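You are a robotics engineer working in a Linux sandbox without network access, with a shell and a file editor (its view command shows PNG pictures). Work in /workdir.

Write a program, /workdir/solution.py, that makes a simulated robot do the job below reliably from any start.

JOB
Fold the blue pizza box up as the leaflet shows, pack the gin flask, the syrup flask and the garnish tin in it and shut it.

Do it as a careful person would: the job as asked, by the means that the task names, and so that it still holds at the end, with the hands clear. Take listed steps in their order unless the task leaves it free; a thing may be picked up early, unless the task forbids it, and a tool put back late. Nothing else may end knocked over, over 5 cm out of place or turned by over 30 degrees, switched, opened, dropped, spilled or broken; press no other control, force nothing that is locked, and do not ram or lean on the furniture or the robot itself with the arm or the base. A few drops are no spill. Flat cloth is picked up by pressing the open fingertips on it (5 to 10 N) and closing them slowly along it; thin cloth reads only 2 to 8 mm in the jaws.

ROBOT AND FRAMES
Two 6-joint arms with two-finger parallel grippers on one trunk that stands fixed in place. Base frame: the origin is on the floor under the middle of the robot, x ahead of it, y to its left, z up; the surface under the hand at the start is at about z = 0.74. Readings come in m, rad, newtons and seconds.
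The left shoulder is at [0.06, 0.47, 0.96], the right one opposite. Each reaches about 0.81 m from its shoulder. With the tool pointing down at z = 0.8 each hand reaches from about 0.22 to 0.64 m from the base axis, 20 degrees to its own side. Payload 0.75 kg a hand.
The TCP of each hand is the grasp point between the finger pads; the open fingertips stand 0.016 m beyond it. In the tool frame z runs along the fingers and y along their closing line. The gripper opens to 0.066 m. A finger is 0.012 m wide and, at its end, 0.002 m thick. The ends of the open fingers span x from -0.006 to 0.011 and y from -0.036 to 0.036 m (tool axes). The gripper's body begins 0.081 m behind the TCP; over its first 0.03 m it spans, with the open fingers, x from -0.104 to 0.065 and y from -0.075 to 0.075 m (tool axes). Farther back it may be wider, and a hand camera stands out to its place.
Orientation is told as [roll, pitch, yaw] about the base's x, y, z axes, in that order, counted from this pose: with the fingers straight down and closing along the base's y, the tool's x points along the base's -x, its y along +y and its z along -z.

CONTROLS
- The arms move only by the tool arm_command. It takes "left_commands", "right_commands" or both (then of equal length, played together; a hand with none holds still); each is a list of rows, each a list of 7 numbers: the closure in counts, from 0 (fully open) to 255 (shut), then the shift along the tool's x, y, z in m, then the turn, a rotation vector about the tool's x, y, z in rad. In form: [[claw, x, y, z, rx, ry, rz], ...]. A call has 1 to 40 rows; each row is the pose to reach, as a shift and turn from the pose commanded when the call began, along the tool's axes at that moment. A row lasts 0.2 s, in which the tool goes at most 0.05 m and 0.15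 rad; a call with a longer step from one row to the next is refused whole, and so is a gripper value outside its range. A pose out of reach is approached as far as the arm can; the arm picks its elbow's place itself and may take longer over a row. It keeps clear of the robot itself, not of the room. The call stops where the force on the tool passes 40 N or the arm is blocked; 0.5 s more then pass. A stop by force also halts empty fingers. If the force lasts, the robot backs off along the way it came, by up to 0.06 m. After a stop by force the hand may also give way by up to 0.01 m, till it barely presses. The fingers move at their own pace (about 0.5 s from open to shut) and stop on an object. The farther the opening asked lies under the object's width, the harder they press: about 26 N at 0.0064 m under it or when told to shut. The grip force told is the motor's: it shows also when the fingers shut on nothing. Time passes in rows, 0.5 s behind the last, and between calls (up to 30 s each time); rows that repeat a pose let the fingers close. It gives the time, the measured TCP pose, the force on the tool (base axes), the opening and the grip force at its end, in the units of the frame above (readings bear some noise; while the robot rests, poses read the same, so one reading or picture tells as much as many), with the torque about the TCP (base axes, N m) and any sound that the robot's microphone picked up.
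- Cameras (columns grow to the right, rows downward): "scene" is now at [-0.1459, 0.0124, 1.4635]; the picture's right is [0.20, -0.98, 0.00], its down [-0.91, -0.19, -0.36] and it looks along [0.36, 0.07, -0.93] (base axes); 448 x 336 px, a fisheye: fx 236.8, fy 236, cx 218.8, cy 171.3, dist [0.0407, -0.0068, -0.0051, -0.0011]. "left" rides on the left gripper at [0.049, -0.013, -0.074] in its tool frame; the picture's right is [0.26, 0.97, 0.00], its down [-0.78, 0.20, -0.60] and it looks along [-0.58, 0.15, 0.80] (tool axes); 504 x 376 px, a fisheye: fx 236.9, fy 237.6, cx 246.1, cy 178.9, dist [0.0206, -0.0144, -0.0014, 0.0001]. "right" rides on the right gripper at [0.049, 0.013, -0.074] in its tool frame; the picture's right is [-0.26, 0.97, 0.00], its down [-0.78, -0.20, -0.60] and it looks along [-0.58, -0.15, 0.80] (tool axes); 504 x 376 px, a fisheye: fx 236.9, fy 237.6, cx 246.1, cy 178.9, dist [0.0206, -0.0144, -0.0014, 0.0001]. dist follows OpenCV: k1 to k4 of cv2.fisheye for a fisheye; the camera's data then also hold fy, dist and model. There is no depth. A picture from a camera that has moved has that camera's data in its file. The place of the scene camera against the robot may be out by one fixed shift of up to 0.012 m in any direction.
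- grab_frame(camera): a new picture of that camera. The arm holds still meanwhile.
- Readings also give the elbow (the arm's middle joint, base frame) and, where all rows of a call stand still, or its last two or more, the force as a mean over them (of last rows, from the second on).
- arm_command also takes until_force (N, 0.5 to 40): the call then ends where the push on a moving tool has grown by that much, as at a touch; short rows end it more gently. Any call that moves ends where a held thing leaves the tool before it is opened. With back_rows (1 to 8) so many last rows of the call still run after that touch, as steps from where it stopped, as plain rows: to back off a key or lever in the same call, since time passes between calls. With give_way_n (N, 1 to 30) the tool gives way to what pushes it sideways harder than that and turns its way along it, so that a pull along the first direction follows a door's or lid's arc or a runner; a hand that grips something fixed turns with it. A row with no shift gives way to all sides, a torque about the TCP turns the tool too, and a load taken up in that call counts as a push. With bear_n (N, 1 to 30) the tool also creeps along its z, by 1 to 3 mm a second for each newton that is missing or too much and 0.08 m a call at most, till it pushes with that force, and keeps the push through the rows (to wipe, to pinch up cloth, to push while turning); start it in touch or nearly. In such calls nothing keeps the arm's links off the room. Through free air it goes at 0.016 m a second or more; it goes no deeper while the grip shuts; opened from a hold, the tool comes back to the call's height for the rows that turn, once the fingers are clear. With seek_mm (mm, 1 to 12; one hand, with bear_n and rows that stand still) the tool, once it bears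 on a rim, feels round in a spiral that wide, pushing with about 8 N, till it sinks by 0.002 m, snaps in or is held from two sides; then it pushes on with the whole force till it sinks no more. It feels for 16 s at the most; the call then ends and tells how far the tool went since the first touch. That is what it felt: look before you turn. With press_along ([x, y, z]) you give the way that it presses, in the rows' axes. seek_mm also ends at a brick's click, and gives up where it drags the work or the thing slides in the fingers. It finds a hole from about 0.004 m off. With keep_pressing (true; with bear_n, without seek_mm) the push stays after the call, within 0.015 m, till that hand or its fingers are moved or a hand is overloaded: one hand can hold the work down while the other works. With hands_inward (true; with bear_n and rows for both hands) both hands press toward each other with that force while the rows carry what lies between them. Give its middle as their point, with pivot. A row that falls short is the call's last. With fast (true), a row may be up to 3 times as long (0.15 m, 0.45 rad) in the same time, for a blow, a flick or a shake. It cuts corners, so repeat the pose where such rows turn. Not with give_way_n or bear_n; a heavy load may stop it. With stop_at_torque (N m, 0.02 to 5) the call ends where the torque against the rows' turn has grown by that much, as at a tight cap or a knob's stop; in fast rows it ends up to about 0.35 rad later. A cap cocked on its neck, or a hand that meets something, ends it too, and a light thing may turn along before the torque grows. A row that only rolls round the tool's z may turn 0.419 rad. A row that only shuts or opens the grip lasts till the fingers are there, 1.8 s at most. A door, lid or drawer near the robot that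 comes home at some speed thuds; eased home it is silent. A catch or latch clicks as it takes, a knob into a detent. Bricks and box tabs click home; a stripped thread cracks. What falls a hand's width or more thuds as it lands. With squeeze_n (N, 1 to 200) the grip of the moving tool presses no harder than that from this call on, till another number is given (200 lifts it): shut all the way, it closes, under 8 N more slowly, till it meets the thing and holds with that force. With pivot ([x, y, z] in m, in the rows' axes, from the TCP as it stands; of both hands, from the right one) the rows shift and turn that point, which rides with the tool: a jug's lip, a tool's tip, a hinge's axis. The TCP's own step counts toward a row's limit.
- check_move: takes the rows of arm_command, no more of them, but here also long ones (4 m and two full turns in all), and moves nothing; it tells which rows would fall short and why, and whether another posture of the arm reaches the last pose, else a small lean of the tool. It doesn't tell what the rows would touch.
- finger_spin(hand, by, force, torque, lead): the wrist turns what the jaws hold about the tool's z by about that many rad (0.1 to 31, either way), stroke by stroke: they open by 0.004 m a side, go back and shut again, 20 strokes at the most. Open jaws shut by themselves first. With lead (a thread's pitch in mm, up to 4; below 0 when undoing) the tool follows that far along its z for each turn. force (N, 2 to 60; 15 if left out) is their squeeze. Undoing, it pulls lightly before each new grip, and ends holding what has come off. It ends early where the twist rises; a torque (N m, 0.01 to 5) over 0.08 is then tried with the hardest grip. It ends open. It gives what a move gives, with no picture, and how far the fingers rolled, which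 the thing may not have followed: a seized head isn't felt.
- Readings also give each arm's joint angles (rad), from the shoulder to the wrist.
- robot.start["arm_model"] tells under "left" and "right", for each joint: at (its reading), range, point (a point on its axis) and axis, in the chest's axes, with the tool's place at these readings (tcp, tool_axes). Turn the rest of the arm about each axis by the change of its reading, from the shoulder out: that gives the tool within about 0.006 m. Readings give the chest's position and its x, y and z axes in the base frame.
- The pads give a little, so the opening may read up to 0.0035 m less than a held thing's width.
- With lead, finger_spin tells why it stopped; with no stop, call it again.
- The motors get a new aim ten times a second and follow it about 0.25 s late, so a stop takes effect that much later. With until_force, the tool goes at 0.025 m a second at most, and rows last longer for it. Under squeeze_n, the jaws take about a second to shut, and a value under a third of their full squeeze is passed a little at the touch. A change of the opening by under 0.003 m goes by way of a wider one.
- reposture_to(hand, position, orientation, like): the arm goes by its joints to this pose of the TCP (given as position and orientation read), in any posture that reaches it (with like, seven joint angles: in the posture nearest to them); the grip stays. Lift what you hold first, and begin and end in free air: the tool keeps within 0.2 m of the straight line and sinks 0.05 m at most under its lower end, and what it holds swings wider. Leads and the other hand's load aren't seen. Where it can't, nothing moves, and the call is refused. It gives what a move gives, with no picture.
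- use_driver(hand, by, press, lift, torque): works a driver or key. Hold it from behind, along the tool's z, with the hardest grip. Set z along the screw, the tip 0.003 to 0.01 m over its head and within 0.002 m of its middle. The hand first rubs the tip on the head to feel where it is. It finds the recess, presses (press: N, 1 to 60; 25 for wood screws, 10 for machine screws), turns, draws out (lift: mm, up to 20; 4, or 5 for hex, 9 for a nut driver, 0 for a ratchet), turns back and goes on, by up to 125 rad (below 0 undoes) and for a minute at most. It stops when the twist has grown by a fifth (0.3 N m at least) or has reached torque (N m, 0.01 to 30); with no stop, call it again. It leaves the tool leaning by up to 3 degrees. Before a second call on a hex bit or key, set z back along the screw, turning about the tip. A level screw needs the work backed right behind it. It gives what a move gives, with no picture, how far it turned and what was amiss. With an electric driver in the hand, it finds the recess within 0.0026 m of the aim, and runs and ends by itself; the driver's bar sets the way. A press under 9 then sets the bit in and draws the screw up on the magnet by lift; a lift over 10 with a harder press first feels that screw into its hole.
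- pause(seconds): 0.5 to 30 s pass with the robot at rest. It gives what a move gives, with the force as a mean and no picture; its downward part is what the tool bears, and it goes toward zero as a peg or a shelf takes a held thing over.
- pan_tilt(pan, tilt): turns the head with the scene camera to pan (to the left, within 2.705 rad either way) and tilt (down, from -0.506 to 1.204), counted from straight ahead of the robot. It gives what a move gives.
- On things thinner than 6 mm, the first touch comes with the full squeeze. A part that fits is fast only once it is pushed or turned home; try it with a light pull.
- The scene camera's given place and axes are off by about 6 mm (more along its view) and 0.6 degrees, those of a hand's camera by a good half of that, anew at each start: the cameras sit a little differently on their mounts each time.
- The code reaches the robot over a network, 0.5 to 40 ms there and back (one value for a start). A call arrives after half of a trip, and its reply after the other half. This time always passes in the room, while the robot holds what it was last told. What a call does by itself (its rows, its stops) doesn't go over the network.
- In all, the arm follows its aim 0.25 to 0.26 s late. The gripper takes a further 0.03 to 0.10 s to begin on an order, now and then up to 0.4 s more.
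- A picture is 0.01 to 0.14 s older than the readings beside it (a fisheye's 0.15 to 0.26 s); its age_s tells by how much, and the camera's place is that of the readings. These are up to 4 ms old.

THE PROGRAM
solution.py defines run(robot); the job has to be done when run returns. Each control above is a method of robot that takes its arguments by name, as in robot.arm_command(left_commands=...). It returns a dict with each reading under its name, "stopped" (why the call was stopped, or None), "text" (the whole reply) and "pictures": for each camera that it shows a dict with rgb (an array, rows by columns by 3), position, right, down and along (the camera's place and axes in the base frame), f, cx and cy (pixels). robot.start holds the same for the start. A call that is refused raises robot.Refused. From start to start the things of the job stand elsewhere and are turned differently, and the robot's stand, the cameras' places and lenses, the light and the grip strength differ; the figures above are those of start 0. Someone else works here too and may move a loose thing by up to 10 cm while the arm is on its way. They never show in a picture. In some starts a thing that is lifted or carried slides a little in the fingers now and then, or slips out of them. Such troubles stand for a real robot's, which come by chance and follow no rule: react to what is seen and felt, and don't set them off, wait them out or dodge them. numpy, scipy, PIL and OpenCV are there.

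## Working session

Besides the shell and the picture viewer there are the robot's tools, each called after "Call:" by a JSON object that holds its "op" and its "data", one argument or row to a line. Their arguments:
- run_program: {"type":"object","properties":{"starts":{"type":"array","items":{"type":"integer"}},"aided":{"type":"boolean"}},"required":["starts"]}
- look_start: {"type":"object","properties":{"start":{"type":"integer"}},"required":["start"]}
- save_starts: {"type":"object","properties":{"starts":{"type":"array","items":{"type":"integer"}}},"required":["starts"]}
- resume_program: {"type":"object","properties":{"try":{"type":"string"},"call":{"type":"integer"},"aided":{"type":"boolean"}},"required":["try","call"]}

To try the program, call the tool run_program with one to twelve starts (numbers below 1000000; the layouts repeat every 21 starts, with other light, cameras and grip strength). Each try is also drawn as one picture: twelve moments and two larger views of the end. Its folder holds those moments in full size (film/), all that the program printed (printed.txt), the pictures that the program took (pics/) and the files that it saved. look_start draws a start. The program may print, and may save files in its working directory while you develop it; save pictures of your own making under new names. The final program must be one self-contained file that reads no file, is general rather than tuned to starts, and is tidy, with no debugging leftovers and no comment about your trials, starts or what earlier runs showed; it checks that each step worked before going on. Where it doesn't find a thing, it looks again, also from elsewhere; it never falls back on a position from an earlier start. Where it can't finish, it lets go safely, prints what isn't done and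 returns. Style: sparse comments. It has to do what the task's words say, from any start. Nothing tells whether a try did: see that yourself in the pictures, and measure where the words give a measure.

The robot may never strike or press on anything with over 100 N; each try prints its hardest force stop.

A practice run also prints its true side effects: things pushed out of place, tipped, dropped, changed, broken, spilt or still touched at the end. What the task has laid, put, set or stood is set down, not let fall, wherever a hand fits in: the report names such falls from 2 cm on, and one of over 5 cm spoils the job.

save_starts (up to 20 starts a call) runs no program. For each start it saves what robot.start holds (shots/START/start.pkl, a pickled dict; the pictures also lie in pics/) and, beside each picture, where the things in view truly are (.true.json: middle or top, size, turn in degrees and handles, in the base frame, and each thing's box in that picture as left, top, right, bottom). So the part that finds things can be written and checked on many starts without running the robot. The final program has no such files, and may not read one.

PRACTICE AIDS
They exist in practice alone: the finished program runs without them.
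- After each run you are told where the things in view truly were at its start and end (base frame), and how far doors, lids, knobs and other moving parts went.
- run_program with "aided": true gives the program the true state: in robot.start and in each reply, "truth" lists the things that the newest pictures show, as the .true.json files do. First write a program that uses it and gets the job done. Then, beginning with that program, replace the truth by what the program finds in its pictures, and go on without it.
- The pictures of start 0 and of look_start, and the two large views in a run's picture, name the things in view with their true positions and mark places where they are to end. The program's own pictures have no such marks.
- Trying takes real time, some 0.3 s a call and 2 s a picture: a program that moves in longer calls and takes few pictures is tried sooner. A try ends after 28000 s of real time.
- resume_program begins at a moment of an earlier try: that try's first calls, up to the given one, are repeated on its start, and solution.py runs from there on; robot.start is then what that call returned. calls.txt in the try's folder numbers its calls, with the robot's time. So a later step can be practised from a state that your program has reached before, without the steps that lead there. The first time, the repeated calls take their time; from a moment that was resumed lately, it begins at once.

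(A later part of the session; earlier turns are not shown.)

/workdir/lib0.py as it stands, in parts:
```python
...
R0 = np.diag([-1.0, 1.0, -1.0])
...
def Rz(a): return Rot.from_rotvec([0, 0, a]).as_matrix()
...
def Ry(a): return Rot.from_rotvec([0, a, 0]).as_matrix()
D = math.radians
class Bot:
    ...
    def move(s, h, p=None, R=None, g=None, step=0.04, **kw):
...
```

```bash
cd /workdir; ls runs/003_start0 runs/003_start0/*/; cut -c1-700 runs/003_start0/printed.txt; cat runs/003_start0/calls.txt | cut -c1-200
```

```text
runs/003_start0:
calls.txt
film
film.png
pics
printed.txt
solution.py

runs/003_start0/film/:
00_0s.png
01_0s.png
02_6s.png
03_6s.png
04_12s.png
05_12s.png
06_13s.png
07_13s.png
08_16s.png
09_16s.png
10_16s.png
11_16s.png

runs/003_start0/pics/:
000_left.json
000_left.png
000_right.json
000_right.png
000_scene.json
000_scene.png
002_right.json
002_right.png
004_right.json
004_right.png
006_right.json
006_right.png
009_right.json
009_right.png
011_right.json
011_right.png
015_left.json
015_left.png
016_right.json
016_right.png
018_scene.json
018_scene.png
020_left.json
020_left.png
021_scene.json
021_scene.png
right cmd [ 0.45 -0.1   1.  ] got [ 0.4507 -0.0997  0.99  ] dR [-0.015  0.019 -0.007] [11.7, 15.0, 1.9] None []
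t: 1.6
left_position: [0.3332, 0.1217, 1.0545]
left_orientation: [0.01, 0.007, 0.0]
left_contact_force: [-5.2, 5.9, -5.9]
left_ft_torque: [-0.3, -0.23, 0.02]
left_opening: 0.066
left_grasp_force: 0.1
left_joint angles: [0.906, 0.302, 0.0, 1.183, 0.0, 1.669, 0.904]
left_elbow: [0.1501, 0.3551, 1.229]
right_position: [0.4507, -0.0997, 0.99]
right_orientation: [-0.018, -0.592, 0.003]
right_contact_force: [11.7, 15.0, 1.9]
right_ft_torque: [-0.13, 0.15, -0.15]
right_opening: 0.066
right_grasp_force: 0.0
right_joint angles: [0.929, 0.401, 0.0, 1.361, -0.543, 1.077, 1.119]
right_elbow: [0.1629, -0.332, 1.2131]
right joints allow a turn about the tool's z of: [1.92, -4.189]
chest position: [0.0, -0.0004, 0.9599]
chest axes: [[1.0, 0.0, 0.0], [0.0, 1.0, 0.0], [0.0, 0.0, 1.0]]
head pan, tilt: [0.201, 1.201]
dict_keys(['stopped', 'text', 't', 'left_position', 'left_orientation', 'left_contact_force', 'left_ft_torque', 'left_opening', 'left_grasp_force', 'left_joint angles', 'left_elbow', 'right_position', 'right_orientation', 'right_contact_force', 'right_ft_torque', 'right_opening', 'right_grasp_force', 'right_joint angles', 'right_elbow', "right joints allow a turn about the tool's z of", 'chest position', 'chest axes', 'head pan, tilt', 'truth', 'pictures'])
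taken
dict_keys(['stopped', 'text', 'taken', 'truth', 'pictures'])
right cmd [ 0.56 -0.1   0.95] got [ 0.5583 -0.0995  0.9564] dR [ 0.004 -0.    -0.002] [-16.3, -16.8, -4.3] None []
right cmd [ 0.56 -0.18  0.95] got [ 0.5623 -0.1789  0.9381] dR [-0.013  0.023 -0.004] [16.5, 11.7, -1.9] None []
right cmd [ 0.4  -0.13  0.92] got [ 0.4026 -0.1307  0.924 ] dR [ 0.004 -0.014  0.   ] [-19.2, -15.8, -3.2] None []
right cmd [ 0.33 -0.25  0.92] got [ 0.331  -0.2471  0.9143] dR [-0.004  0.013  0.002] [13.0, 8.7, -1.7] None []
right cmd [ 0.33 -0.13  0.9 ] got [ 0.3288 -0.1342  0.9049] dR [ 0.002 -0.002 -0.003] [-9.4, -11.3, -0.1] None []
left cmd [0.33 0.13 1.  ] got [0.3311 0.1295 1.0024] dR [-0.004 -0.007  0.004] [4.6, -5.2, 2.1] None []
t: 13.2
left_position: [0.3307, 0.1301, 1.0024]
left_orientation: [0.003, -0.703, -1.572]
left_contact_force: [0.6, -1.2, 0.7]
left_ft_torque: [-0.06, -0.26, 0.16]
left_opening: 0.066
left_grasp_force: 0.0
left_joint angles: [0.663, 0.007, 0.0, 1.922, 0.723, 0.874, -1.288]
left_elbow: [0.1081, 0.4321, 1.2598]
right_position: [0.3304, -0.1316, 0.9051]
right_orientation: [0.004, -0.008, -0.004]
right_contact_force: [-5.5, -8.4, 1.3]
right_ft_torque: [-0.21, 0.23, -0.03]
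right_opening: 0.0
right_grasp_force: 18.0
right_joint angles: [0.899, 0.339, 0.0, 1.639, -0.003, 1.157, 0.902]
right_elbow: [0.1571, -0.3481, 1.2229]
chest position: [0.0, -0.0004, 0.9599]
chest axes: [[1.0, 0.0, 0.0], [0.0, 1.0, 0.0], [0.0, 0.0, 1.0]]
head pan, tilt: [-0.098, 0.902]
right cmd [ 0.33 -0.13  0.9 ] got [ 0.3307 -0.1307  0.9044] dR [ 0.005 -0.009 -0.009] [-8.9, -11.7, -1.4] None []
{'stopped': None, 'text': 'every row is in reach', 'every row is in reach': '', 'truth': [{'name': 'blue pizza box', 'centre': [0.417, -0.132, 0.741], 'size': [0.183, 0.193, 0.003], 'yaw': 143.0, 'tilt': 0, 'foot_top_z': [0.74, 0.743]}, {'name': 'gin flask', 'centre': [0.437, 0.146, 0.751], 'size': [0.04, 0.093, 0.022], 'yaw': 98.0, 'tilt': 0, 'foot_top_z': [0.74, 0.762]}, {'name': 'blue pizza box inside', 'top': [0.416, -0.133, 0.743], 'size': [0.156, 0.156], 'yaw': 143.0}, {'name': 'syrup flask', 'centre': [0.529, 0.156, 0.751], 'size': [0.04, 0.093, 0.022], 'yaw': -178.0, 'tilt': 0, 'foot_top_z': [0.74, 0.762]}, {'name': 'garnish tin', 'centre': [0.31, 0.158, 0.752], 'size': [0.048, 0.048
1 1.6 s arm_command
2 1.6 s grab_frame
3 2.9 s arm_command
4 2.9 s grab_frame
5 3.9 s arm_command
6 3.9 s grab_frame
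7 6.0 s arm_command
8 6.1 s grab_frame
9 7.4 s arm_command
10 7.4 s grab_frame
11 8.8 s arm_command
12 11.9 s arm_command
13 11.9 s grab_frame
14 11.9 s grab_frame
15 13.2 s pan_tilt
16 13.2 s grab_frame
17 16.1 s arm_command
18 16.2 s grab_frame
19 16.2 s grab_frame
20 16.2 s check_move
```

View /workdir/runs/003_start0/film.png

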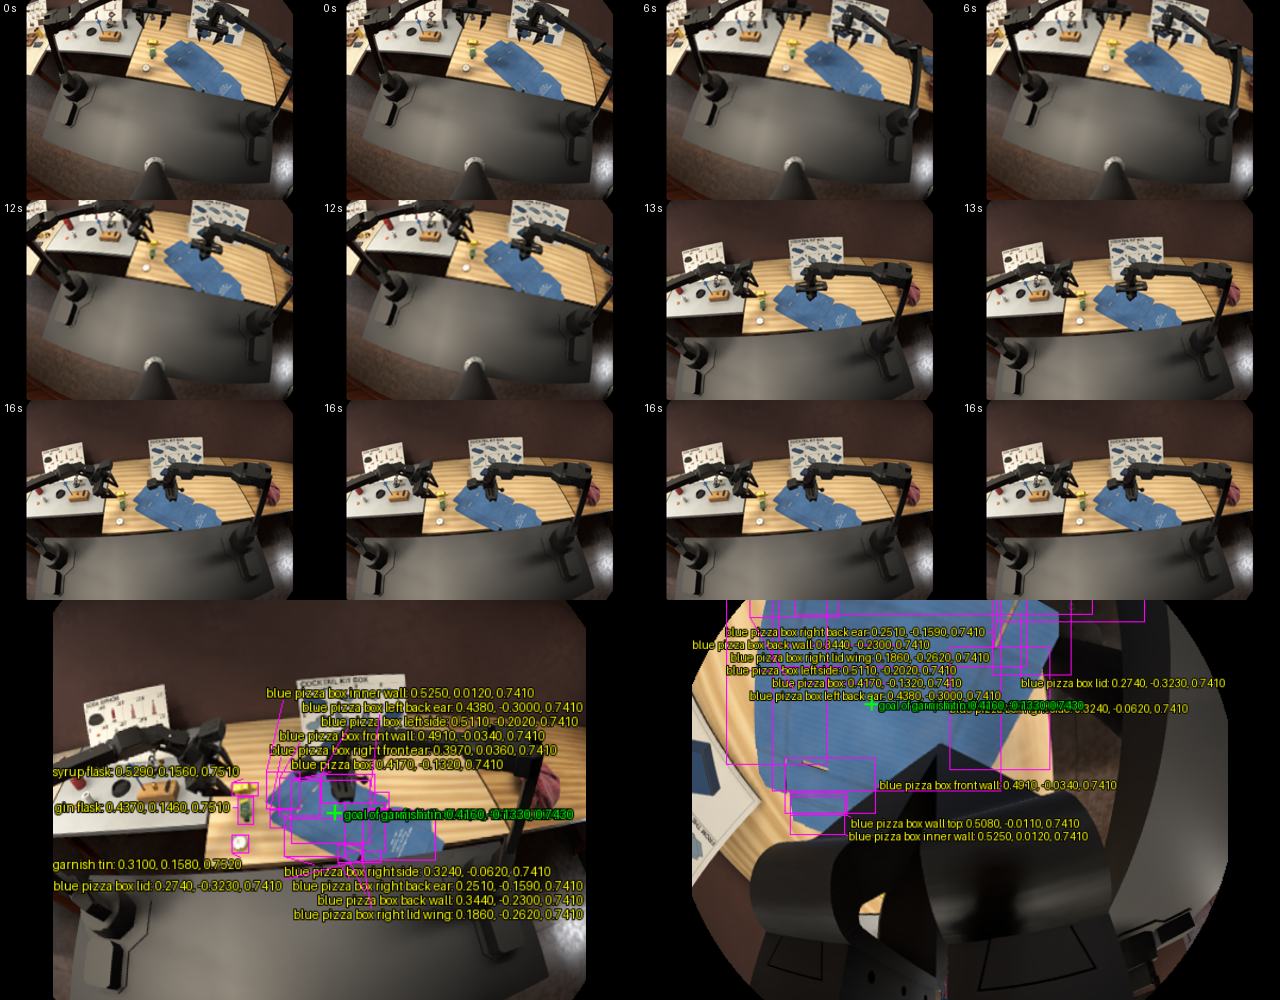

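```bash
cd /workdir; cat > sheet.py <<'EOF'
import sys,cv2,numpy as np,os
# usage: sheet.py out cols scale rot files...
out,cols,sc,rot=sys.argv[1],int(sys.argv[2]),float(sys.argv[3]),int(sys.argv[4])
ims=[]
for f in sys.argv[5:]:
    im=cv2.imread(f)
    if rot and 'scene' not in f and 'film' not in f: im=cv2.rotate(im,cv2.ROTATE_180)
    im=cv2.resize(im,None,fx=sc,fy=sc,interpolation=cv2.INTER_CUBIC if sc>1 else cv2.INTER_AREA)
    cv2.putText(im,os.path.basename(f)[:-4],(3,14),0,0.5,(0,255,255),1)
    ims.append(im)
H=max(i.shape[0] for i in ims);W=max(i.shape[1] for i in ims)
ims=[cv2.copyMakeBorder(i,0,H-i.shape[0],0,W-i.shape[1],0) for i in ims]
while len(ims)%cols: ims.append(np.zeros_like(ims[0]))
cv2.imwrite(out,np.vstack([np.hstack(ims[i:i+cols]) for i in range(0,len(ims),cols)]))
EOF
P=runs/003_start0/pics; python3 sheet.py v/a.png 1 3 1 $P/004_right.png;  python3 sheet.py v/b.png 2 1.7 1 $P/009_right.png $P/011_right.png $P/015_left.png $P/020_left.png
```

```text
(no output)
```

View /workdir/v/a.png

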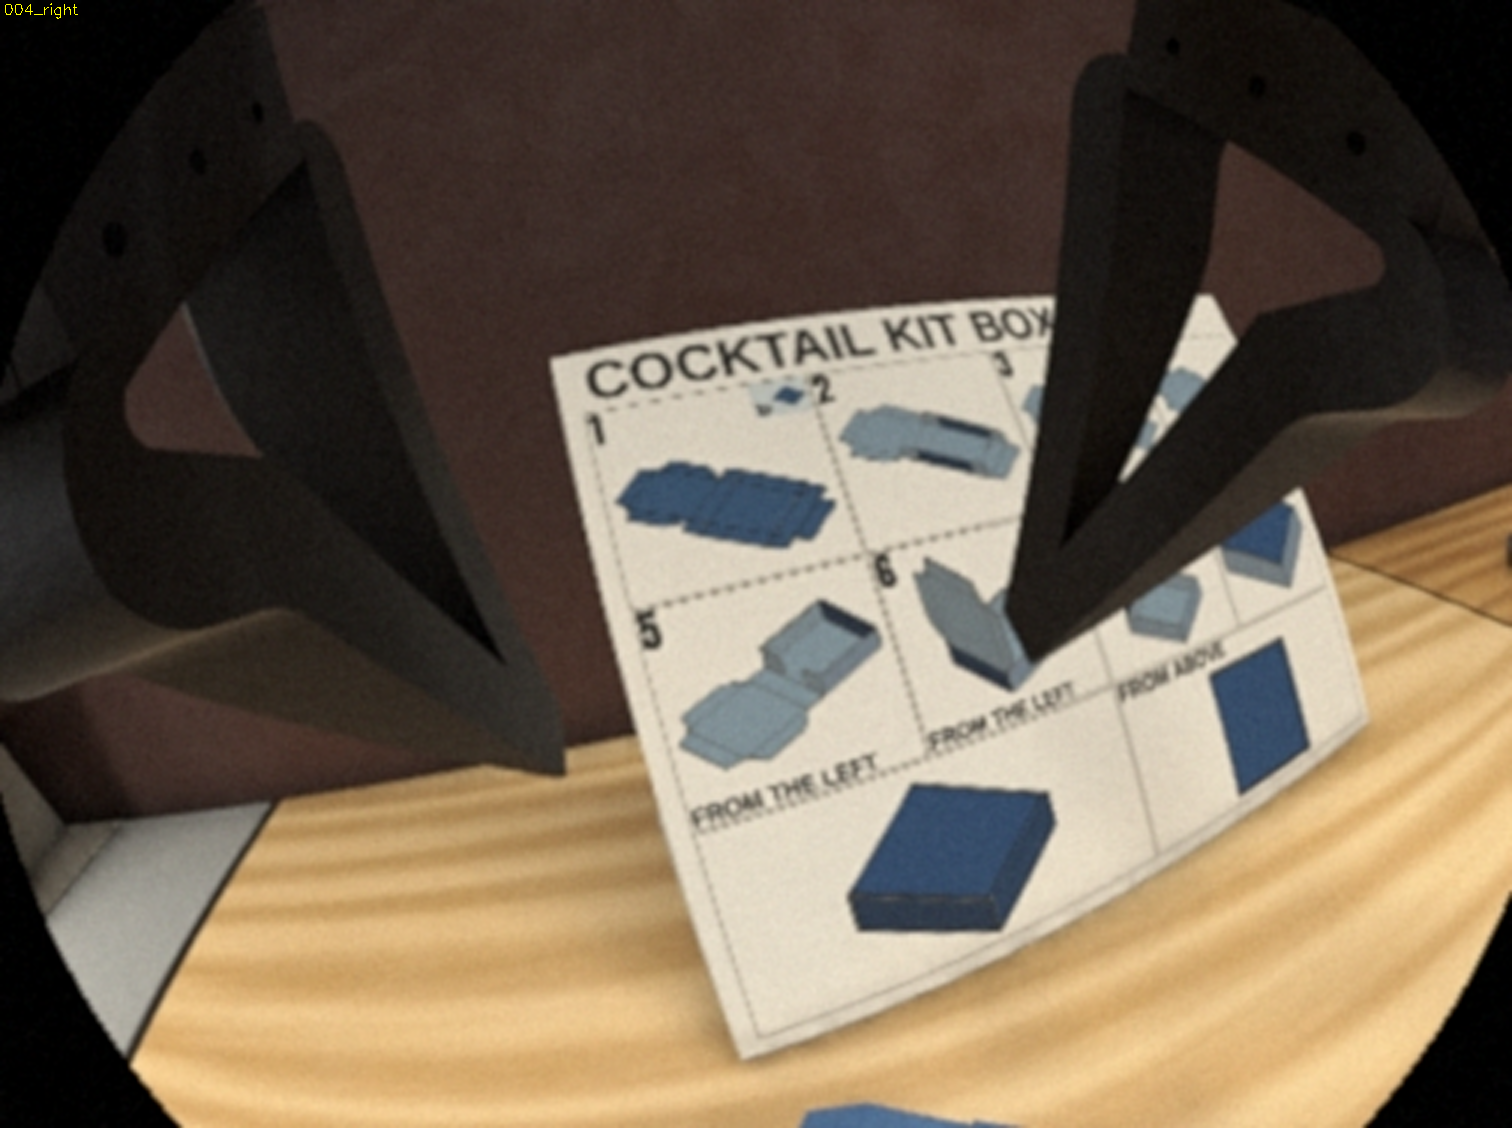

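View /workdir/v/b.png

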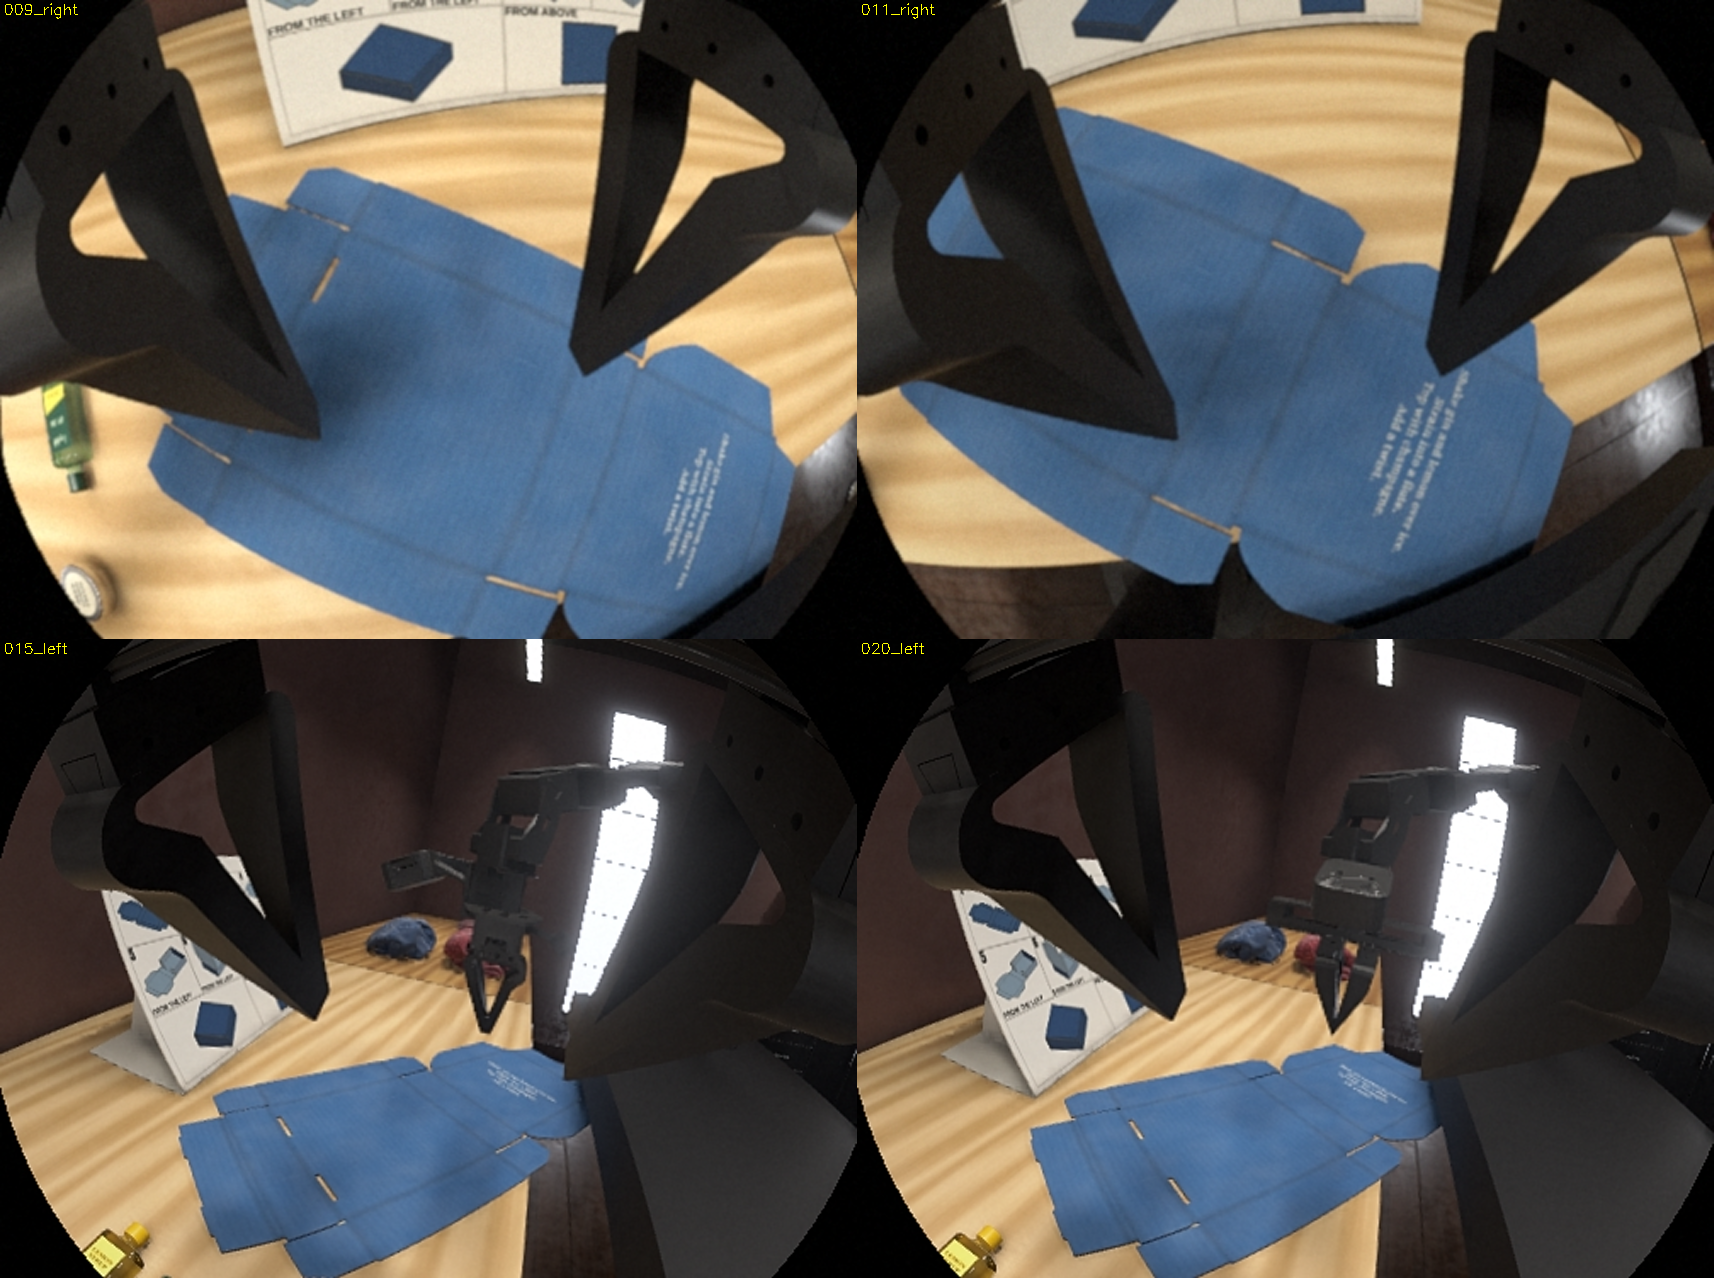

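```bash
cd /workdir; cat > geo0.py <<'EOF'
import json,numpy as np,collections
acc=collections.defaultdict(list)
for i in range(20):
    th={}
    for c in ['scene','left','right']:
        for t in json.load(open(f'shots/{i}/pics/000_{c}.true.json'))['things']: th[t['name']]=t
    b=th['blue pizza box']; c=np.array(b['centre'][:2])
    if 'blue pizza box front wall' in th and 'blue pizza box lid' in th:
        d=np.array(th['blue pizza box inner wall']['centre'][:2])-th['blue pizza box lid']['centre'][:2]
        a=np.arctan2(d[1],d[0])-np.pi/2
    else: a=np.radians(b['yaw']-180)
    M=np.array([[np.cos(a),np.sin(a)],[-np.sin(a),np.cos(a)]])
    for n,t in th.items():
        if 'pizza' in n:
            for k in ('centre','pivot','top'):
                if k in t: acc[n,k].append(M@(np.array(t[k][:2])-c))
            if 'handles' in t: acc[n,'handle'].append(M@(np.array(t['handles'][0][:2])-c))
        if n=='leaflet': print(i,t, M@(np.array(t['centre'][:2])-c))
for k in sorted(acc): print(k,len(acc[k]),np.round(np.mean(acc[k],0)*1000,1),np.round(np.std(acc[k],0)*1000,1))
EOF
python3 geo0.py
cat lib0.py > solution.py; cat >> solution.py <<'EOF'

def run(robot):
    b = Bot(robot)
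    for p in ([0.60, -0.08, 0.93], [0.63, -0.04, 0.91], [0.63, -0.10, 0.91], [0.63, -0.16, 0.91], [0.62, -0.16, 0.85], [0.62, -0.07, 0.85]):
        b.move('right', p, Ry(D(-15)) @ R0)
        robot.grab_frame(camera='right')
    b.move('right', [0.50, -0.13, 0.90], Ry(D(30)) @ R0)
    for p, yaw in (([0.46, -0.06, 0.86], 0), ([0.42, -0.02, 0.84], 53), ([0.45, -0.06, 0.80], 53), ([0.42, -0.20, 0.82], -37), ([0.33, -0.15, 0.86], -37), ([0.30, -0.28, 0.86], -90), ([0.33, -0.32, 0.88], -37)):
        b.move('right', p, Rz(D(yaw)) @ Ry(D(15)) @ R0)
        robot.grab_frame(camera='right')
    b.move('right', [0.35, -0.05, 0.86], R0)
    b.move('left', [0.35, 0.12, 0.90], Rz(D(-90)) @ Ry(D(-50)) @ R0)
    b.move('left', [0.35, 0.08, 0.88])
    robot.grab_frame(camera='left')
    b.move('right', None, Rz(D(-90)) @ R0)
    robot.grab_frame(camera='left')
    b.move('right', g=255)
    b.move('right', g=255)
    robot.grab_frame(camera='left')
    robot.grab_frame(camera='right')
EOF
```

```text
3 {'name': 'leaflet', 'centre': [0.643, -0.186, 0.873], 'size': [0.42, 0.193, 0.265], 'yaw': -92.0, 'tilt': 0, 'foot_top_z': [0.74, 1.005], 'box': [125, 174, 411, 357]} [ 0.29630475 -0.03522066]Traceback (most recent call last):
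  File "/workdir/geo0.py", line 9, in <module>
    d=np.array(th['blue pizza box inner wall']['centre'][:2])-th['blue pizza box lid']['centre'][:2]
               ~~^^^^^^^^^^^^^^^^^^^^^^^^^^^^^
KeyError: 'blue pizza box inner wall'
```

Call:
{"op": "run_program", "data": {
  "starts": [0]
}}

```text
start 0: the program ran to its end; ended at 31 s after 37 calls; force stops 0; side effects: none; picture: runs/004_start0/film.png
truly, at the start (base frame, m): blue pizza box middle [0.417, -0.132, 0.741], turned 143.0 degrees; gin flask middle [0.437, 0.146, 0.751], turned 98.0 degrees; blue pizza box inside top [0.416, -0.133, 0.743], turned 143.0 degrees; syrup flask middle [0.529, 0.156, 0.751], turned -178.0 degrees; garnish tin middle [0.31, 0.158, 0.752], turned 1.0 degrees; blue pizza box back wall middle [0.344, -0.23, 0.741], turned to -0.0 degrees (shut 90.0, open 0.0); blue pizza box right side middle [0.324, -0.062, 0.741], turned to 0.0 degrees (shut 90.0, open 0.0); blue pizza box left side middle [0.511, -0.202, 0.741], turned to 0.0 degrees (shut 90.0, open 0.0); blue pizza box front wall middle [0.491, -0.034, 0.741], turned to -0.0 degrees (shut 90.0, open 0.0); blue pizza box right back ear middle [0.251, -0.159, 0.741], turned to 0.0 degrees (shut 90.0, open 0.0); blue pizza box left back ear middle [0.438, -0.3, 0.741], turned to 0.0 degrees (shut 90.0, open 0.0); blue pizza box wall top middle [0.508, -0.011, 0.741], turned to -0.0 degrees (shut 90.0, open 0.0); blue pizza box right front ear middle [0.397, 0.036, 0.741], turned to -0.0 degrees (shut 90.0, open 0.0); blue pizza box left front ear middle [0.584, -0.104, 0.741], turned to -0.0 degrees (shut 90.0, open 0.0); blue pizza box inner wall middle [0.525, 0.012, 0.741], turned to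 -0.0 degrees (shut 90.0, open 0.0); blue pizza box lid middle [0.274, -0.323, 0.741], turned to -0.0 degrees (shut 90.0, open 0.0)
truly, at the end (base frame, m): blue pizza box middle [0.417, -0.132, 0.741], turned 143.0 degrees; gin flask middle [0.437, 0.146, 0.751], turned 98.0 degrees; blue pizza box inside top [0.416, -0.133, 0.743], turned 143.0 degrees; syrup flask middle [0.529, 0.156, 0.751], turned -178.0 degrees; garnish tin middle [0.31, 0.158, 0.752], turned 1.0 degrees; blue pizza box right front ear middle [0.397, 0.036, 0.741], turned to -0.0 degrees (shut 90.0, open 0.0); blue pizza box right back ear middle [0.251, -0.159, 0.741], turned to 0.0 degrees (shut 90.0, open 0.0); blue pizza box right side middle [0.324, -0.062, 0.741], turned to 0.0 degrees (shut 90.0, open 0.0); blue pizza box back wall middle [0.344, -0.23, 0.741], turned to -0.0 degrees (shut 90.0, open 0.0); blue pizza box front wall middle [0.491, -0.034, 0.741], turned to -0.0 degrees (shut 90.0, open 0.0); blue pizza box wall top middle [0.508, -0.011, 0.741], turned to -0.0 degrees (shut 90.0, open 0.0); blue pizza box inner wall middle [0.525, 0.012, 0.741], turned to -0.0 degrees (shut 90.0, open 0.0); blue pizza box right lid wing middle [0.186, -0.262, 0.741], turned to 0.0 degrees (shut 90.0, open 0.0); blue pizza box lid middle [0.274, -0.323, 0.741], turned to -0.0 degrees (shut 90.0, open 0.0); blue pizza box left back ear middle [0.438, -0.3, 0.741], turned to 0.0 degrees (shut 90.0, open 0.0); blue pizza box left side middle [0.511, -0.202, 0.741], turned to 0.0 degrees (shut 90.0, open 0.0)
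truly, parts that move: blue pizza box back wall turns from 90 (shut) to 0 (open) degrees: -0 at the start, -0 to -0 on the way, -0 at the end; blue pizza box right side turns from 90 (shut) to 0 (open) degrees: 0 at the start, 0 to 0 on the way, 0 at the end; blue pizza box left side turns from 90 (shut) to 0 (open) degrees: 0 at the start, 0 to 0 on the way, 0 at the end; blue pizza box front wall turns from 90 (shut) to 0 (open) degrees: -0 at the start, -0 to -0 on the way, -0 at the end; blue pizza box right back ear turns from 90 (shut) to 0 (open) degrees: 0 at the start, 0 to 0 on the way, 0 at the end; blue pizza box left back ear turns from 90 (shut) to 0 (open) degrees: 0 at the start, 0 to 0 on the way, 0 at the end; blue pizza box wall top turns from 90 (shut) to 0 (open) degrees: -0 at the start, -0 to -0 on the way, -0 at the end; blue pizza box right front ear turns from 90 (shut) to 0 (open) degrees: -0 at the start, -0 to -0 on the way, -0 at the end
right cmd [ 0.6  -0.08  0.93] got [ 0.5373 -0.0973  0.9457] dR [0.003 0.082 0.004] [-8.7, -7.1, -0.5] None []
right cmd [ 0.63 -0.04  0.91] got [ 0.5381 -0.0972  0.9457] dR [0.005 0.08  0.004] [-7.3, -5.9, 1.7] None []
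right cmd [ 0.63 -0.1   0.91] got [ 0.5396 -0.1575  0.9258] dR [-0.016  0.107  0.001] [23.1, 16.3, 2.1] None []
right cmd [ 0.63 -0.16  0.91] got [ 0.5397 -0.2174  0.927 ] dR [-0.012  0.107  0.002] [21.1, 12.6, 1.1] None []
right cmd [ 0.62 -0.16  0.85] got [ 0.5246 -0.2183  0.8751] dR [-0.002  0.095 -0.   ] [14.4, 8.1, -0.6] None []
right cmd [ 0.62 -0.07  0.85] got [ 0.5221 -0.1304  0.8854] dR [0.005 0.077 0.003] [-18.0, -14.4, -2.0] None []
right cmd [ 0.5  -0.13  0.9 ] got [ 0.4115 -0.1873  0.9281] dR [-0.012  0.087  0.001] [21.9, 13.6, -1.7] None []
right cmd [ 0.46 -0.06  0.86] got [ 0.3668 -0.12    0.8919] dR [-0.013  0.099 -0.001] [16.7, 16.2, -2.3] None []
right cmd [ 0.42 -0.02  0.84] got [ 0.3243 -0.0798  0.8912] dR [ 0.006  0.071 -0.008] [-10.4, -13.5, -0.8] None []
right cmd [ 0.45 -0.06  0.8 ] got [ 0.3514 -0.1153  0.8506] dR [ 0.009  0.068 -0.001] [3.7, 5.0, 3.8] None []
right cmd [ 0.42 -0.2   0.82] got [ 0.3204 -0.2567  0.8624] dR [-0.004  0.086  0.011] [12.0, 6.5, -3.5] None []
right cmd [ 0.33 -0.15  0.86] got [ 0.2387 -0.2073  0.9103] dR [-0.005  0.073  0.   ] [10.9, 8.8, -2.7] None []
right cmd [ 0.3  -0.28  0.86] got [ 0.2069 -0.3344  0.9172] dR [0.004 0.076 0.008] [10.1, 7.1, -1.7] None []
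right cmd [ 0.33 -0.32  0.88] got [ 0.2345 -0.3765  0.9351] dR [ 0.012  0.068 -0.005] [-9.9, -1.7, -3.9] None []
right cmd [ 0.35 -0.05  0.86] got [ 0.2561 -0.1124  0.918 ] dR [ 0.002  0.074 -0.007] [-7.5, -12.9, -1.3] None []
left cmd [0.35 0.12 0.9 ] got [0.3517 0.1185 0.9074] dR [-0.006 -0.02  -0.   ] [1.2, -2.2, 4.6] None []
left cmd [0.35 0.08 0.88] got [0.3491 0.0824 0.8848] dR [-0.005 -0.006 -0.002] [-6.8, 6.8, 3.6] None []
right cmd [ 0.35 -0.05  0.86] got [ 0.2561 -0.1081  0.9169] dR [0.005 0.066 0.009] [-1.4, -2.6, 3.1] None []
right cmd [ 0.35 -0.05  0.86] got [ 0.2562 -0.1078  0.9167] dR [0.007 0.066 0.   ] [-1.0, -1.9, 1.6] None []
right cmd [ 0.35 -0.05  0.86] got [ 0.2562 -0.1078  0.9166] dR [0.007 0.066 0.   ] [-0.8, -3.5, 1.2] None []
```

```bash
cd /workdir; sed -i "s/if 'blue pizza box front wall' in th and/if 'blue pizza box inner wall' in th and/" geo0.py; python3 geo0.py; ls runs/004_start0/pics/*.png | tr '\n' ' '; P=runs/004_start0/pics; python3 sheet.py v/a.png 2 2 1 $P/006_right.png $P/008_right.png  $P/032_left.png $P/034_left.png
```

```text
3 {'name': 'leaflet', 'centre': [0.643, -0.186, 0.873], 'size': [0.42, 0.193, 0.265], 'yaw': -92.0, 'tilt': 0, 'foot_top_z': [0.74, 1.005], 'box': [125, 174, 411, 357]} [ 0.29630475 -0.03522066]
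17 {'name': 'leaflet', 'centre': [0.734, -0.27, 0.873], 'size': [0.42, 0.193, 0.265], 'yaw': -95.0, 'tilt': 0, 'foot_top_z': [0.74, 1.005], 'box': [232, 161, 458, 362]} [ 0.33532991 -0.14585901]
18 {'name': 'leaflet', 'centre': [0.721, -0.311, 0.873], 'size': [0.42, 0.193, 0.265], 'yaw': -97.0, 'tilt': 0, 'foot_top_z': [0.74, 1.005], 'box': [166, 184, 441, 378]} [0.30595688 0.19549524]
('blue pizza box', 'centre') 20 [0. 0.] [0. 0.]
('blue pizza box back wall', 'centre') 19 [   0.  -122.2] [0.7 0.4]
('blue pizza box back wall', 'pivot') 19 [ -0.1 -96.7] [0.5 0.4]
('blue pizza box front wall', 'centre') 19 [  0.  122.3] [0.6 0.4]
('blue pizza box front wall', 'pivot') 19 [-0.  96.5] [0.6 0.5]
('blue pizza box inner wall', 'centre') 19 [  0.  179.6] [0.7 0.4]
('blue pizza box inner wall', 'handle') 19 [  0.  196.7] [0.7 0.4]
('blue pizza box inner wall', 'pivot') 19 [1.000e-01 1.543e+02] [0.7 0.4]
('blue pizza box inside', 'top') 20 [ 0.1 -1.7] [0.4 0.5]
('blue pizza box left back ear', 'centre') 18 [ 117.  -121.8] [0.6 0.5]
('blue pizza box left back ear', 'handle') 18 [ 106.9 -143.9] [0.6 0.6]
('blue pizza box left back ear', 'pivot') 18 [117.7 -93.2] [0.6 0.7]
('blue pizza box left front ear', 'centre') 17 [117.1 122.4] [0.6 0.6]
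('blue pizza box left front ear', 'handle') 17 [106.9 145.3] [0.5 0.5]
('blue pizza box left front ear', 'pivot') 17 [117.9  93.2] [0.5 0.6]
('blue pizza box left lid wing', 'centre') 2 [ 106.7 -242.5] [1.1 0.2]
('blue pizza box left lid wing', 'handle') 2 [ 121.8 -254.3] [1.1 0.1]
('blue pizza box left lid wing', 'pivot') 2 [  86.7 -239.3] [1.1 0.2]
('blue pizza box left side', 'centre') 19 [117.2  -0. ] [0.4 0.6]
('blue pizza box left side', 'pivot') 19 [91.5 -0.2] [0.4 0.6]
('blue pizza box lid', 'centre') 8 [-1.000e-01 -2.392e+02] [0.5 0.3]
('blue pizza box lid', 'pivot') 8 [ 1.000e-01 -1.476e+02] [0.4 0.4]
('blue pizza box lid flap', 'centre') 1 [  -1.5 -351.3] [0. 0.]
('blue pizza box lid flap', 'handle') 1 [  -1.2 -365.2] [0. 0.]
('blue pizza box lid flap', 'pivot') 1 [  -1.5 -330.7] [0. 0.]
('blue pizza box right back ear', 'centre') 20 [-117.  -121.7] [0.4 0.5]
('blue pizza box right back ear', 'handle') 20 [-112.6 -143.6] [0.6 0.5]
('blue pizza box right back ear', 'pivot') 20 [-117.7  -93.2] [0.5 0.6]
('blue pizza box right front ear', 'centre') 17 [-117.   122.4] [0.6 0.5]
('blue pizza box right front ear', 'handle') 17 [-112.7  145.1] [0.8 0.5]
('blue pizza box right front ear', 'pivot') 17 [-117.7   93.2] [0.6 0.5]
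('blue pizza box right lid wing', 'centre') 8 [-107.  -242.7] [1.1 0.5]
('blue pizza box right lid wing', 'handle') 8 [-121.8 -254.2] [1.1 0.6]
('blue pizza box right lid wing', 'pivot') 8 [ -86.8 -239.4] [1.  0.3]
('blue pizza box right side', 'centre') 20 [-1.171e+02  1.000e-01] [0.4 0.5]
('blue pizza box right side', 'pivot') 20 [-91.4  -0.1] [0.3 0.5]
('blue pizza box wall top', 'centre') 18 [1.000e-01 1.511e+02] [0.7 0.4]
('blue pizza box wall top', 'pivot') 18 [1.000e-01 1.475e+02] [0.6 0.5]
runs/004_start0/pics/000_left.png runs/004_start0/pics/000_right.png runs/004_start0/pics/000_scene.png runs/004_start0/pics/002_right.png runs/004_start0/pics/004_right.png runs/004_start0/pics/006_right.png runs/004_start0/pics/008_right.png runs/004_start0/pics/011_right.png runs/004_start0/pics/013_right.png runs/004_start0/pics/016_right.png runs/004_start0/pics/019_right.png runs/004_start0/pics/021_right.png runs/004_start0/pics/023_right.png runs/004_start0/pics/026_right.png runs/004_start0/pics/028_right.png runs/004_start0/pics/030_right.png runs/004_start0/pics/035_left.png runs/004_start0/pics/038_left.png runs/004_start0/pics/041_left.png runs/004_start0/pics/042_right.png [ WARN:0@0.025] global loadsave.cpp:275 findDecoder imread_('runs/004_start0/pics/032_left.png'): can't open/read file: check file path/integrity
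Traceback (most recent call last):
  File "/workdir/sheet.py", line 8, in <module>
    im=cv2.resize(im,None,fx=sc,fy=sc,interpolation=cv2.INTER_CUBIC if sc>1 else cv2.INTER_AREA)
cv2.error: OpenCV(4.12.0) /io/opencv/modules/imgproc/src/resize.cpp:4208: error: (-215:Assertion failed) !ssize.empty() in function 'resize'
```

```bash
cd /workdir; P=runs/004_start0/pics; python3 sheet.py v/a.png 2 1.7 1 $P/004_right.png $P/006_right.png  $P/035_left.png $P/041_left.png
```

```text
(no output)
```

View /workdir/v/a.png

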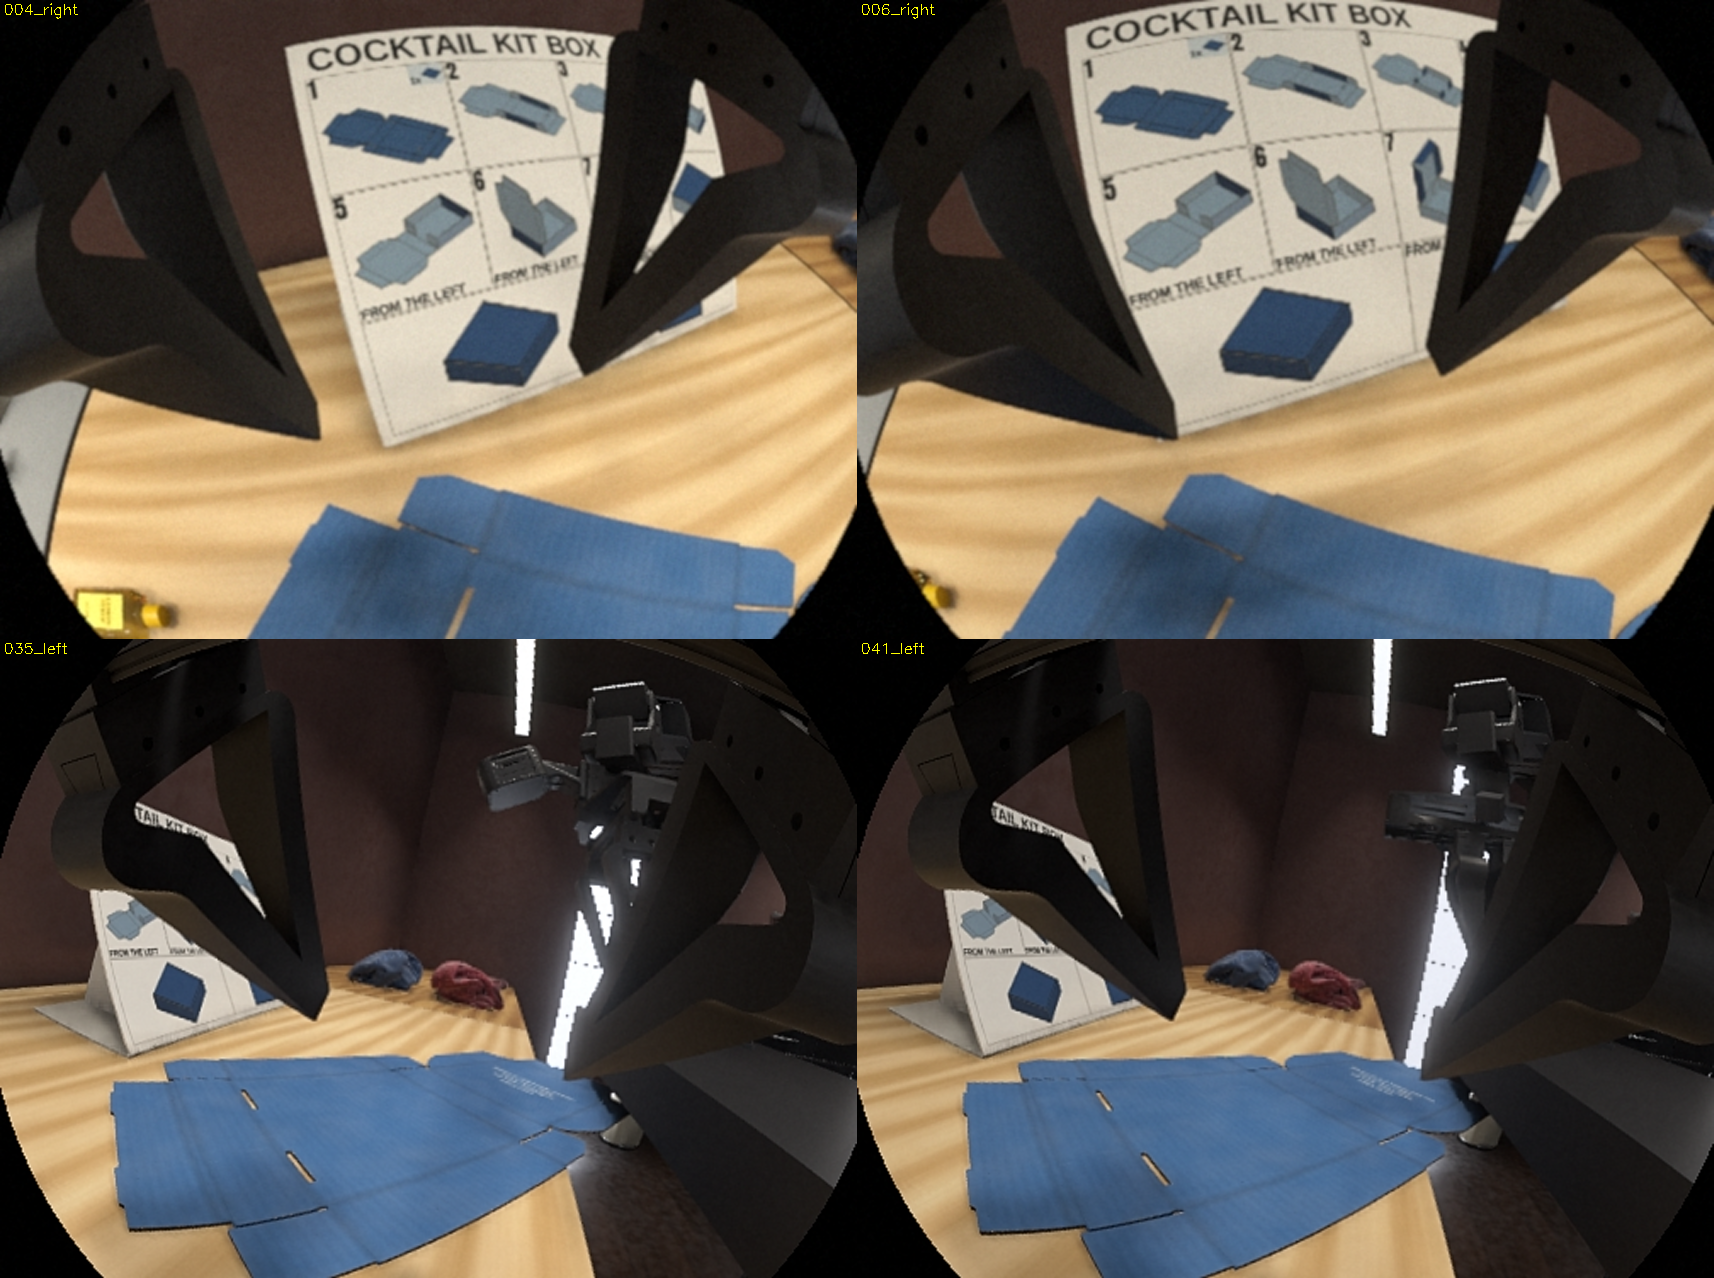

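```bash
cd /workdir; cat > kin.py <<'EOF'
import math
import numpy as np
from scipy.spatial.transform import Rotation as Rot

D = math.radians
R0 = np.diag([-1.0, 1.0, -1.0])
SIDE = {'left': -1.0, 'right': 1.0}
L1, L2, L3, A1 = 0.3059, 0.3, 0.1998, 0.1963


def Rx(a):
    c, s = math.cos(a), math.sin(a)
    return np.array([[1, 0, 0], [0, c, -s], [0, s, c]])


def Ry(a):
    c, s = math.cos(a), math.sin(a)
    return np.array([[c, 0, s], [0, 1, 0], [-s, 0, c]])


def Rz(a):
    c, s = math.cos(a), math.sin(a)
    return np.array([[c, -s, 0], [s, c, 0], [0, 0, 1]])


def rpy2R(o):
    return Rz(o[2]) @ Ry(o[1]) @ Rx(o[0]) @ R0


def logR(R):
    return Rot.from_matrix(R).as_rotvec()


def expR(v):
    return Rot.from_rotvec(v).as_matrix()


def shoulder(h):
    return np.array([0.06, -0.47 * SIDE[h], 0.96])


def fk(h, q, jac=False):
    s = SIDE[h]
    S = shoulder(h)
    Ra = Rz(s * q[0])
    E = S + Ra @ Ry(q[1] + A1) @ [0, 0, L1]
    Rf = Ra @ Ry(q[1] + q[2])
    W = E + Rf[:, 2] * L2
    Rg = Rf @ Rz(s * q[3])
    R = Rg @ Ry(q[4]) @ Rz(s * q[5])
    p = W + R[:, 2] * L3
    if not jac:
        return p, R
    ax = [np.array([0, 0, s]), Ra[:, 1], Ra[:, 1], s * Rf[:, 2], Rg[:, 1], s * R[:, 2]]
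    pt = [S, S, E, W, W, W]
    return p, R, np.array([np.r_[np.cross(a, p - o), a] for a, o in zip(ax, pt)]).T


def ik(h, p, R, near=None):
    s = SIDE[h]
    w = p - R[:, 2] * L3 - shoulder(h)
    d = np.linalg.norm(w)
    if d > L1 + L2 - 1e-4:
        return None
    head = math.atan2(w[1], w[0])
    lean = math.atan2(math.hypot(w[0], w[1]), w[2])
    a = math.acos((L1 * L1 + d * d - L2 * L2) / (2 * L1 * d))
    b = math.acos((L2 * L2 + d * d - L1 * L1) / (2 * L2 * d))
    q2 = lean - a - A1
    q3 = lean + b - q2
    M = (Rz(head) @ Ry(q2 + q3)).T @ R
    q5 = math.acos(np.clip(M[2, 2], -1, 1))
    q4 = math.atan2(M[1, 2], M[0, 2])
    q6 = math.atan2(M[2, 1], -M[2, 0])
    q = np.array([s * head, q2, q3, s * q4, q5, s * q6])
    if near is not None:
        wrap = lambda x: (x + math.pi) % (2 * math.pi) - math.pi
        alt = q * [1, 1, 1, 1, -1, 1] + [0, 0, 0, math.pi, 0, math.pi]
        cands = [near + wrap(c - near) for c in (q, alt)]
        q = min(cands, key=lambda c: np.abs(c - near).sum())
    return q


def q6(r, h):
    return np.delete(np.array(r[h + '_joint angles']), 2)
EOF
python3 -c "
from kin import *
import pickle
for i in range(6):
  r=pickle.load(open(f'shots/{i}/start.pkl','rb'))
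  for h in SIDE:
    q=q6(r,h); p,R=fk(h,q)
    print(h,np.round((p-r[h+'_position'])*1000,1),np.round(logR(R@rpy2R(r[h+'_orientation']).T),4), np.round(ik(h,p,R)-q,5))
for h,q,p,o in [('right',[0.929, 0.401, 1.361, -0.543, 1.077, 1.119],[0.4507, -0.0997, 0.99],[-0.018, -0.592, 0.003]),('left',[0.663, 0.007,1.922, 0.723, 0.874, -1.288],[0.3307, 0.1301, 1.0024],[0.003, -0.703, -1.572])]:
    pp,R=fk(h,q); print(np.round((pp-p)*1000,1),np.round(logR(R@rpy2R(o).T),4))
"
```

```text
left [-0.  -0.1  0.3] [-0.0002  0.0007 -0.002 ] [ 0. -0.  0. -0. -0. -0.]
right [ 0.1  0.2 -0. ] [-0.0008 -0.0009  0.0022] [ 0.  0.  0. -0. -0.  0.]
left [-0.1  0.  -0. ] [0.0009 0.0007 0.001 ] [ 0. -0.  0. -0.  0.  0.]
right [-0.   0.4  0.1] [ 0.0022 -0.0018  0.002 ] [ 0. -0.  0. -0. -0.  0.]
left [0.2 0.1 0.2] [-0.0012  0.0013 -0.0009] [-0. -0.  0.  0.  0. -0.]
right [-0.  -0.2  0.5] [ 0.0016 -0.0005  0.002 ] [-0.  0. -0.  0.  0. -0.]
left [ 0.3 -0.  -0.1] [ 0.0004 -0.0014 -0.0019] [ 0.  0.  0. -0.  0.  0.]
right [-0.3 -0.  -0.1] [-0.0003  0.0023 -0.0002] [ 0.  0. -0.  0.  0.  0.]
left [-0.3  0.   0. ] [ 0.0005  0.0022 -0.001 ] [ 0. -0.  0.  0.  0.  0.]
right [-0.3  0.2 -0.2] [0.001  0.0007 0.002 ] [-0.  0.  0.  0. -0. -0.]
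left [ 0.3 -0.5  0.3] [-0.0012  0.0007 -0.001 ] [ 0.  0. -0.  0.  0.  0.]
right [-0.1  0.2 -0.2] [-0.001   0.0012  0.0019] [ 0. -0.  0.  0.  0.  0.]
[-0.1  0.6  0. ] [0.0013 0.0009 0.0015]
[-0.1 -0.1 -0.5] [0.001  0.0006 0.0012]
```

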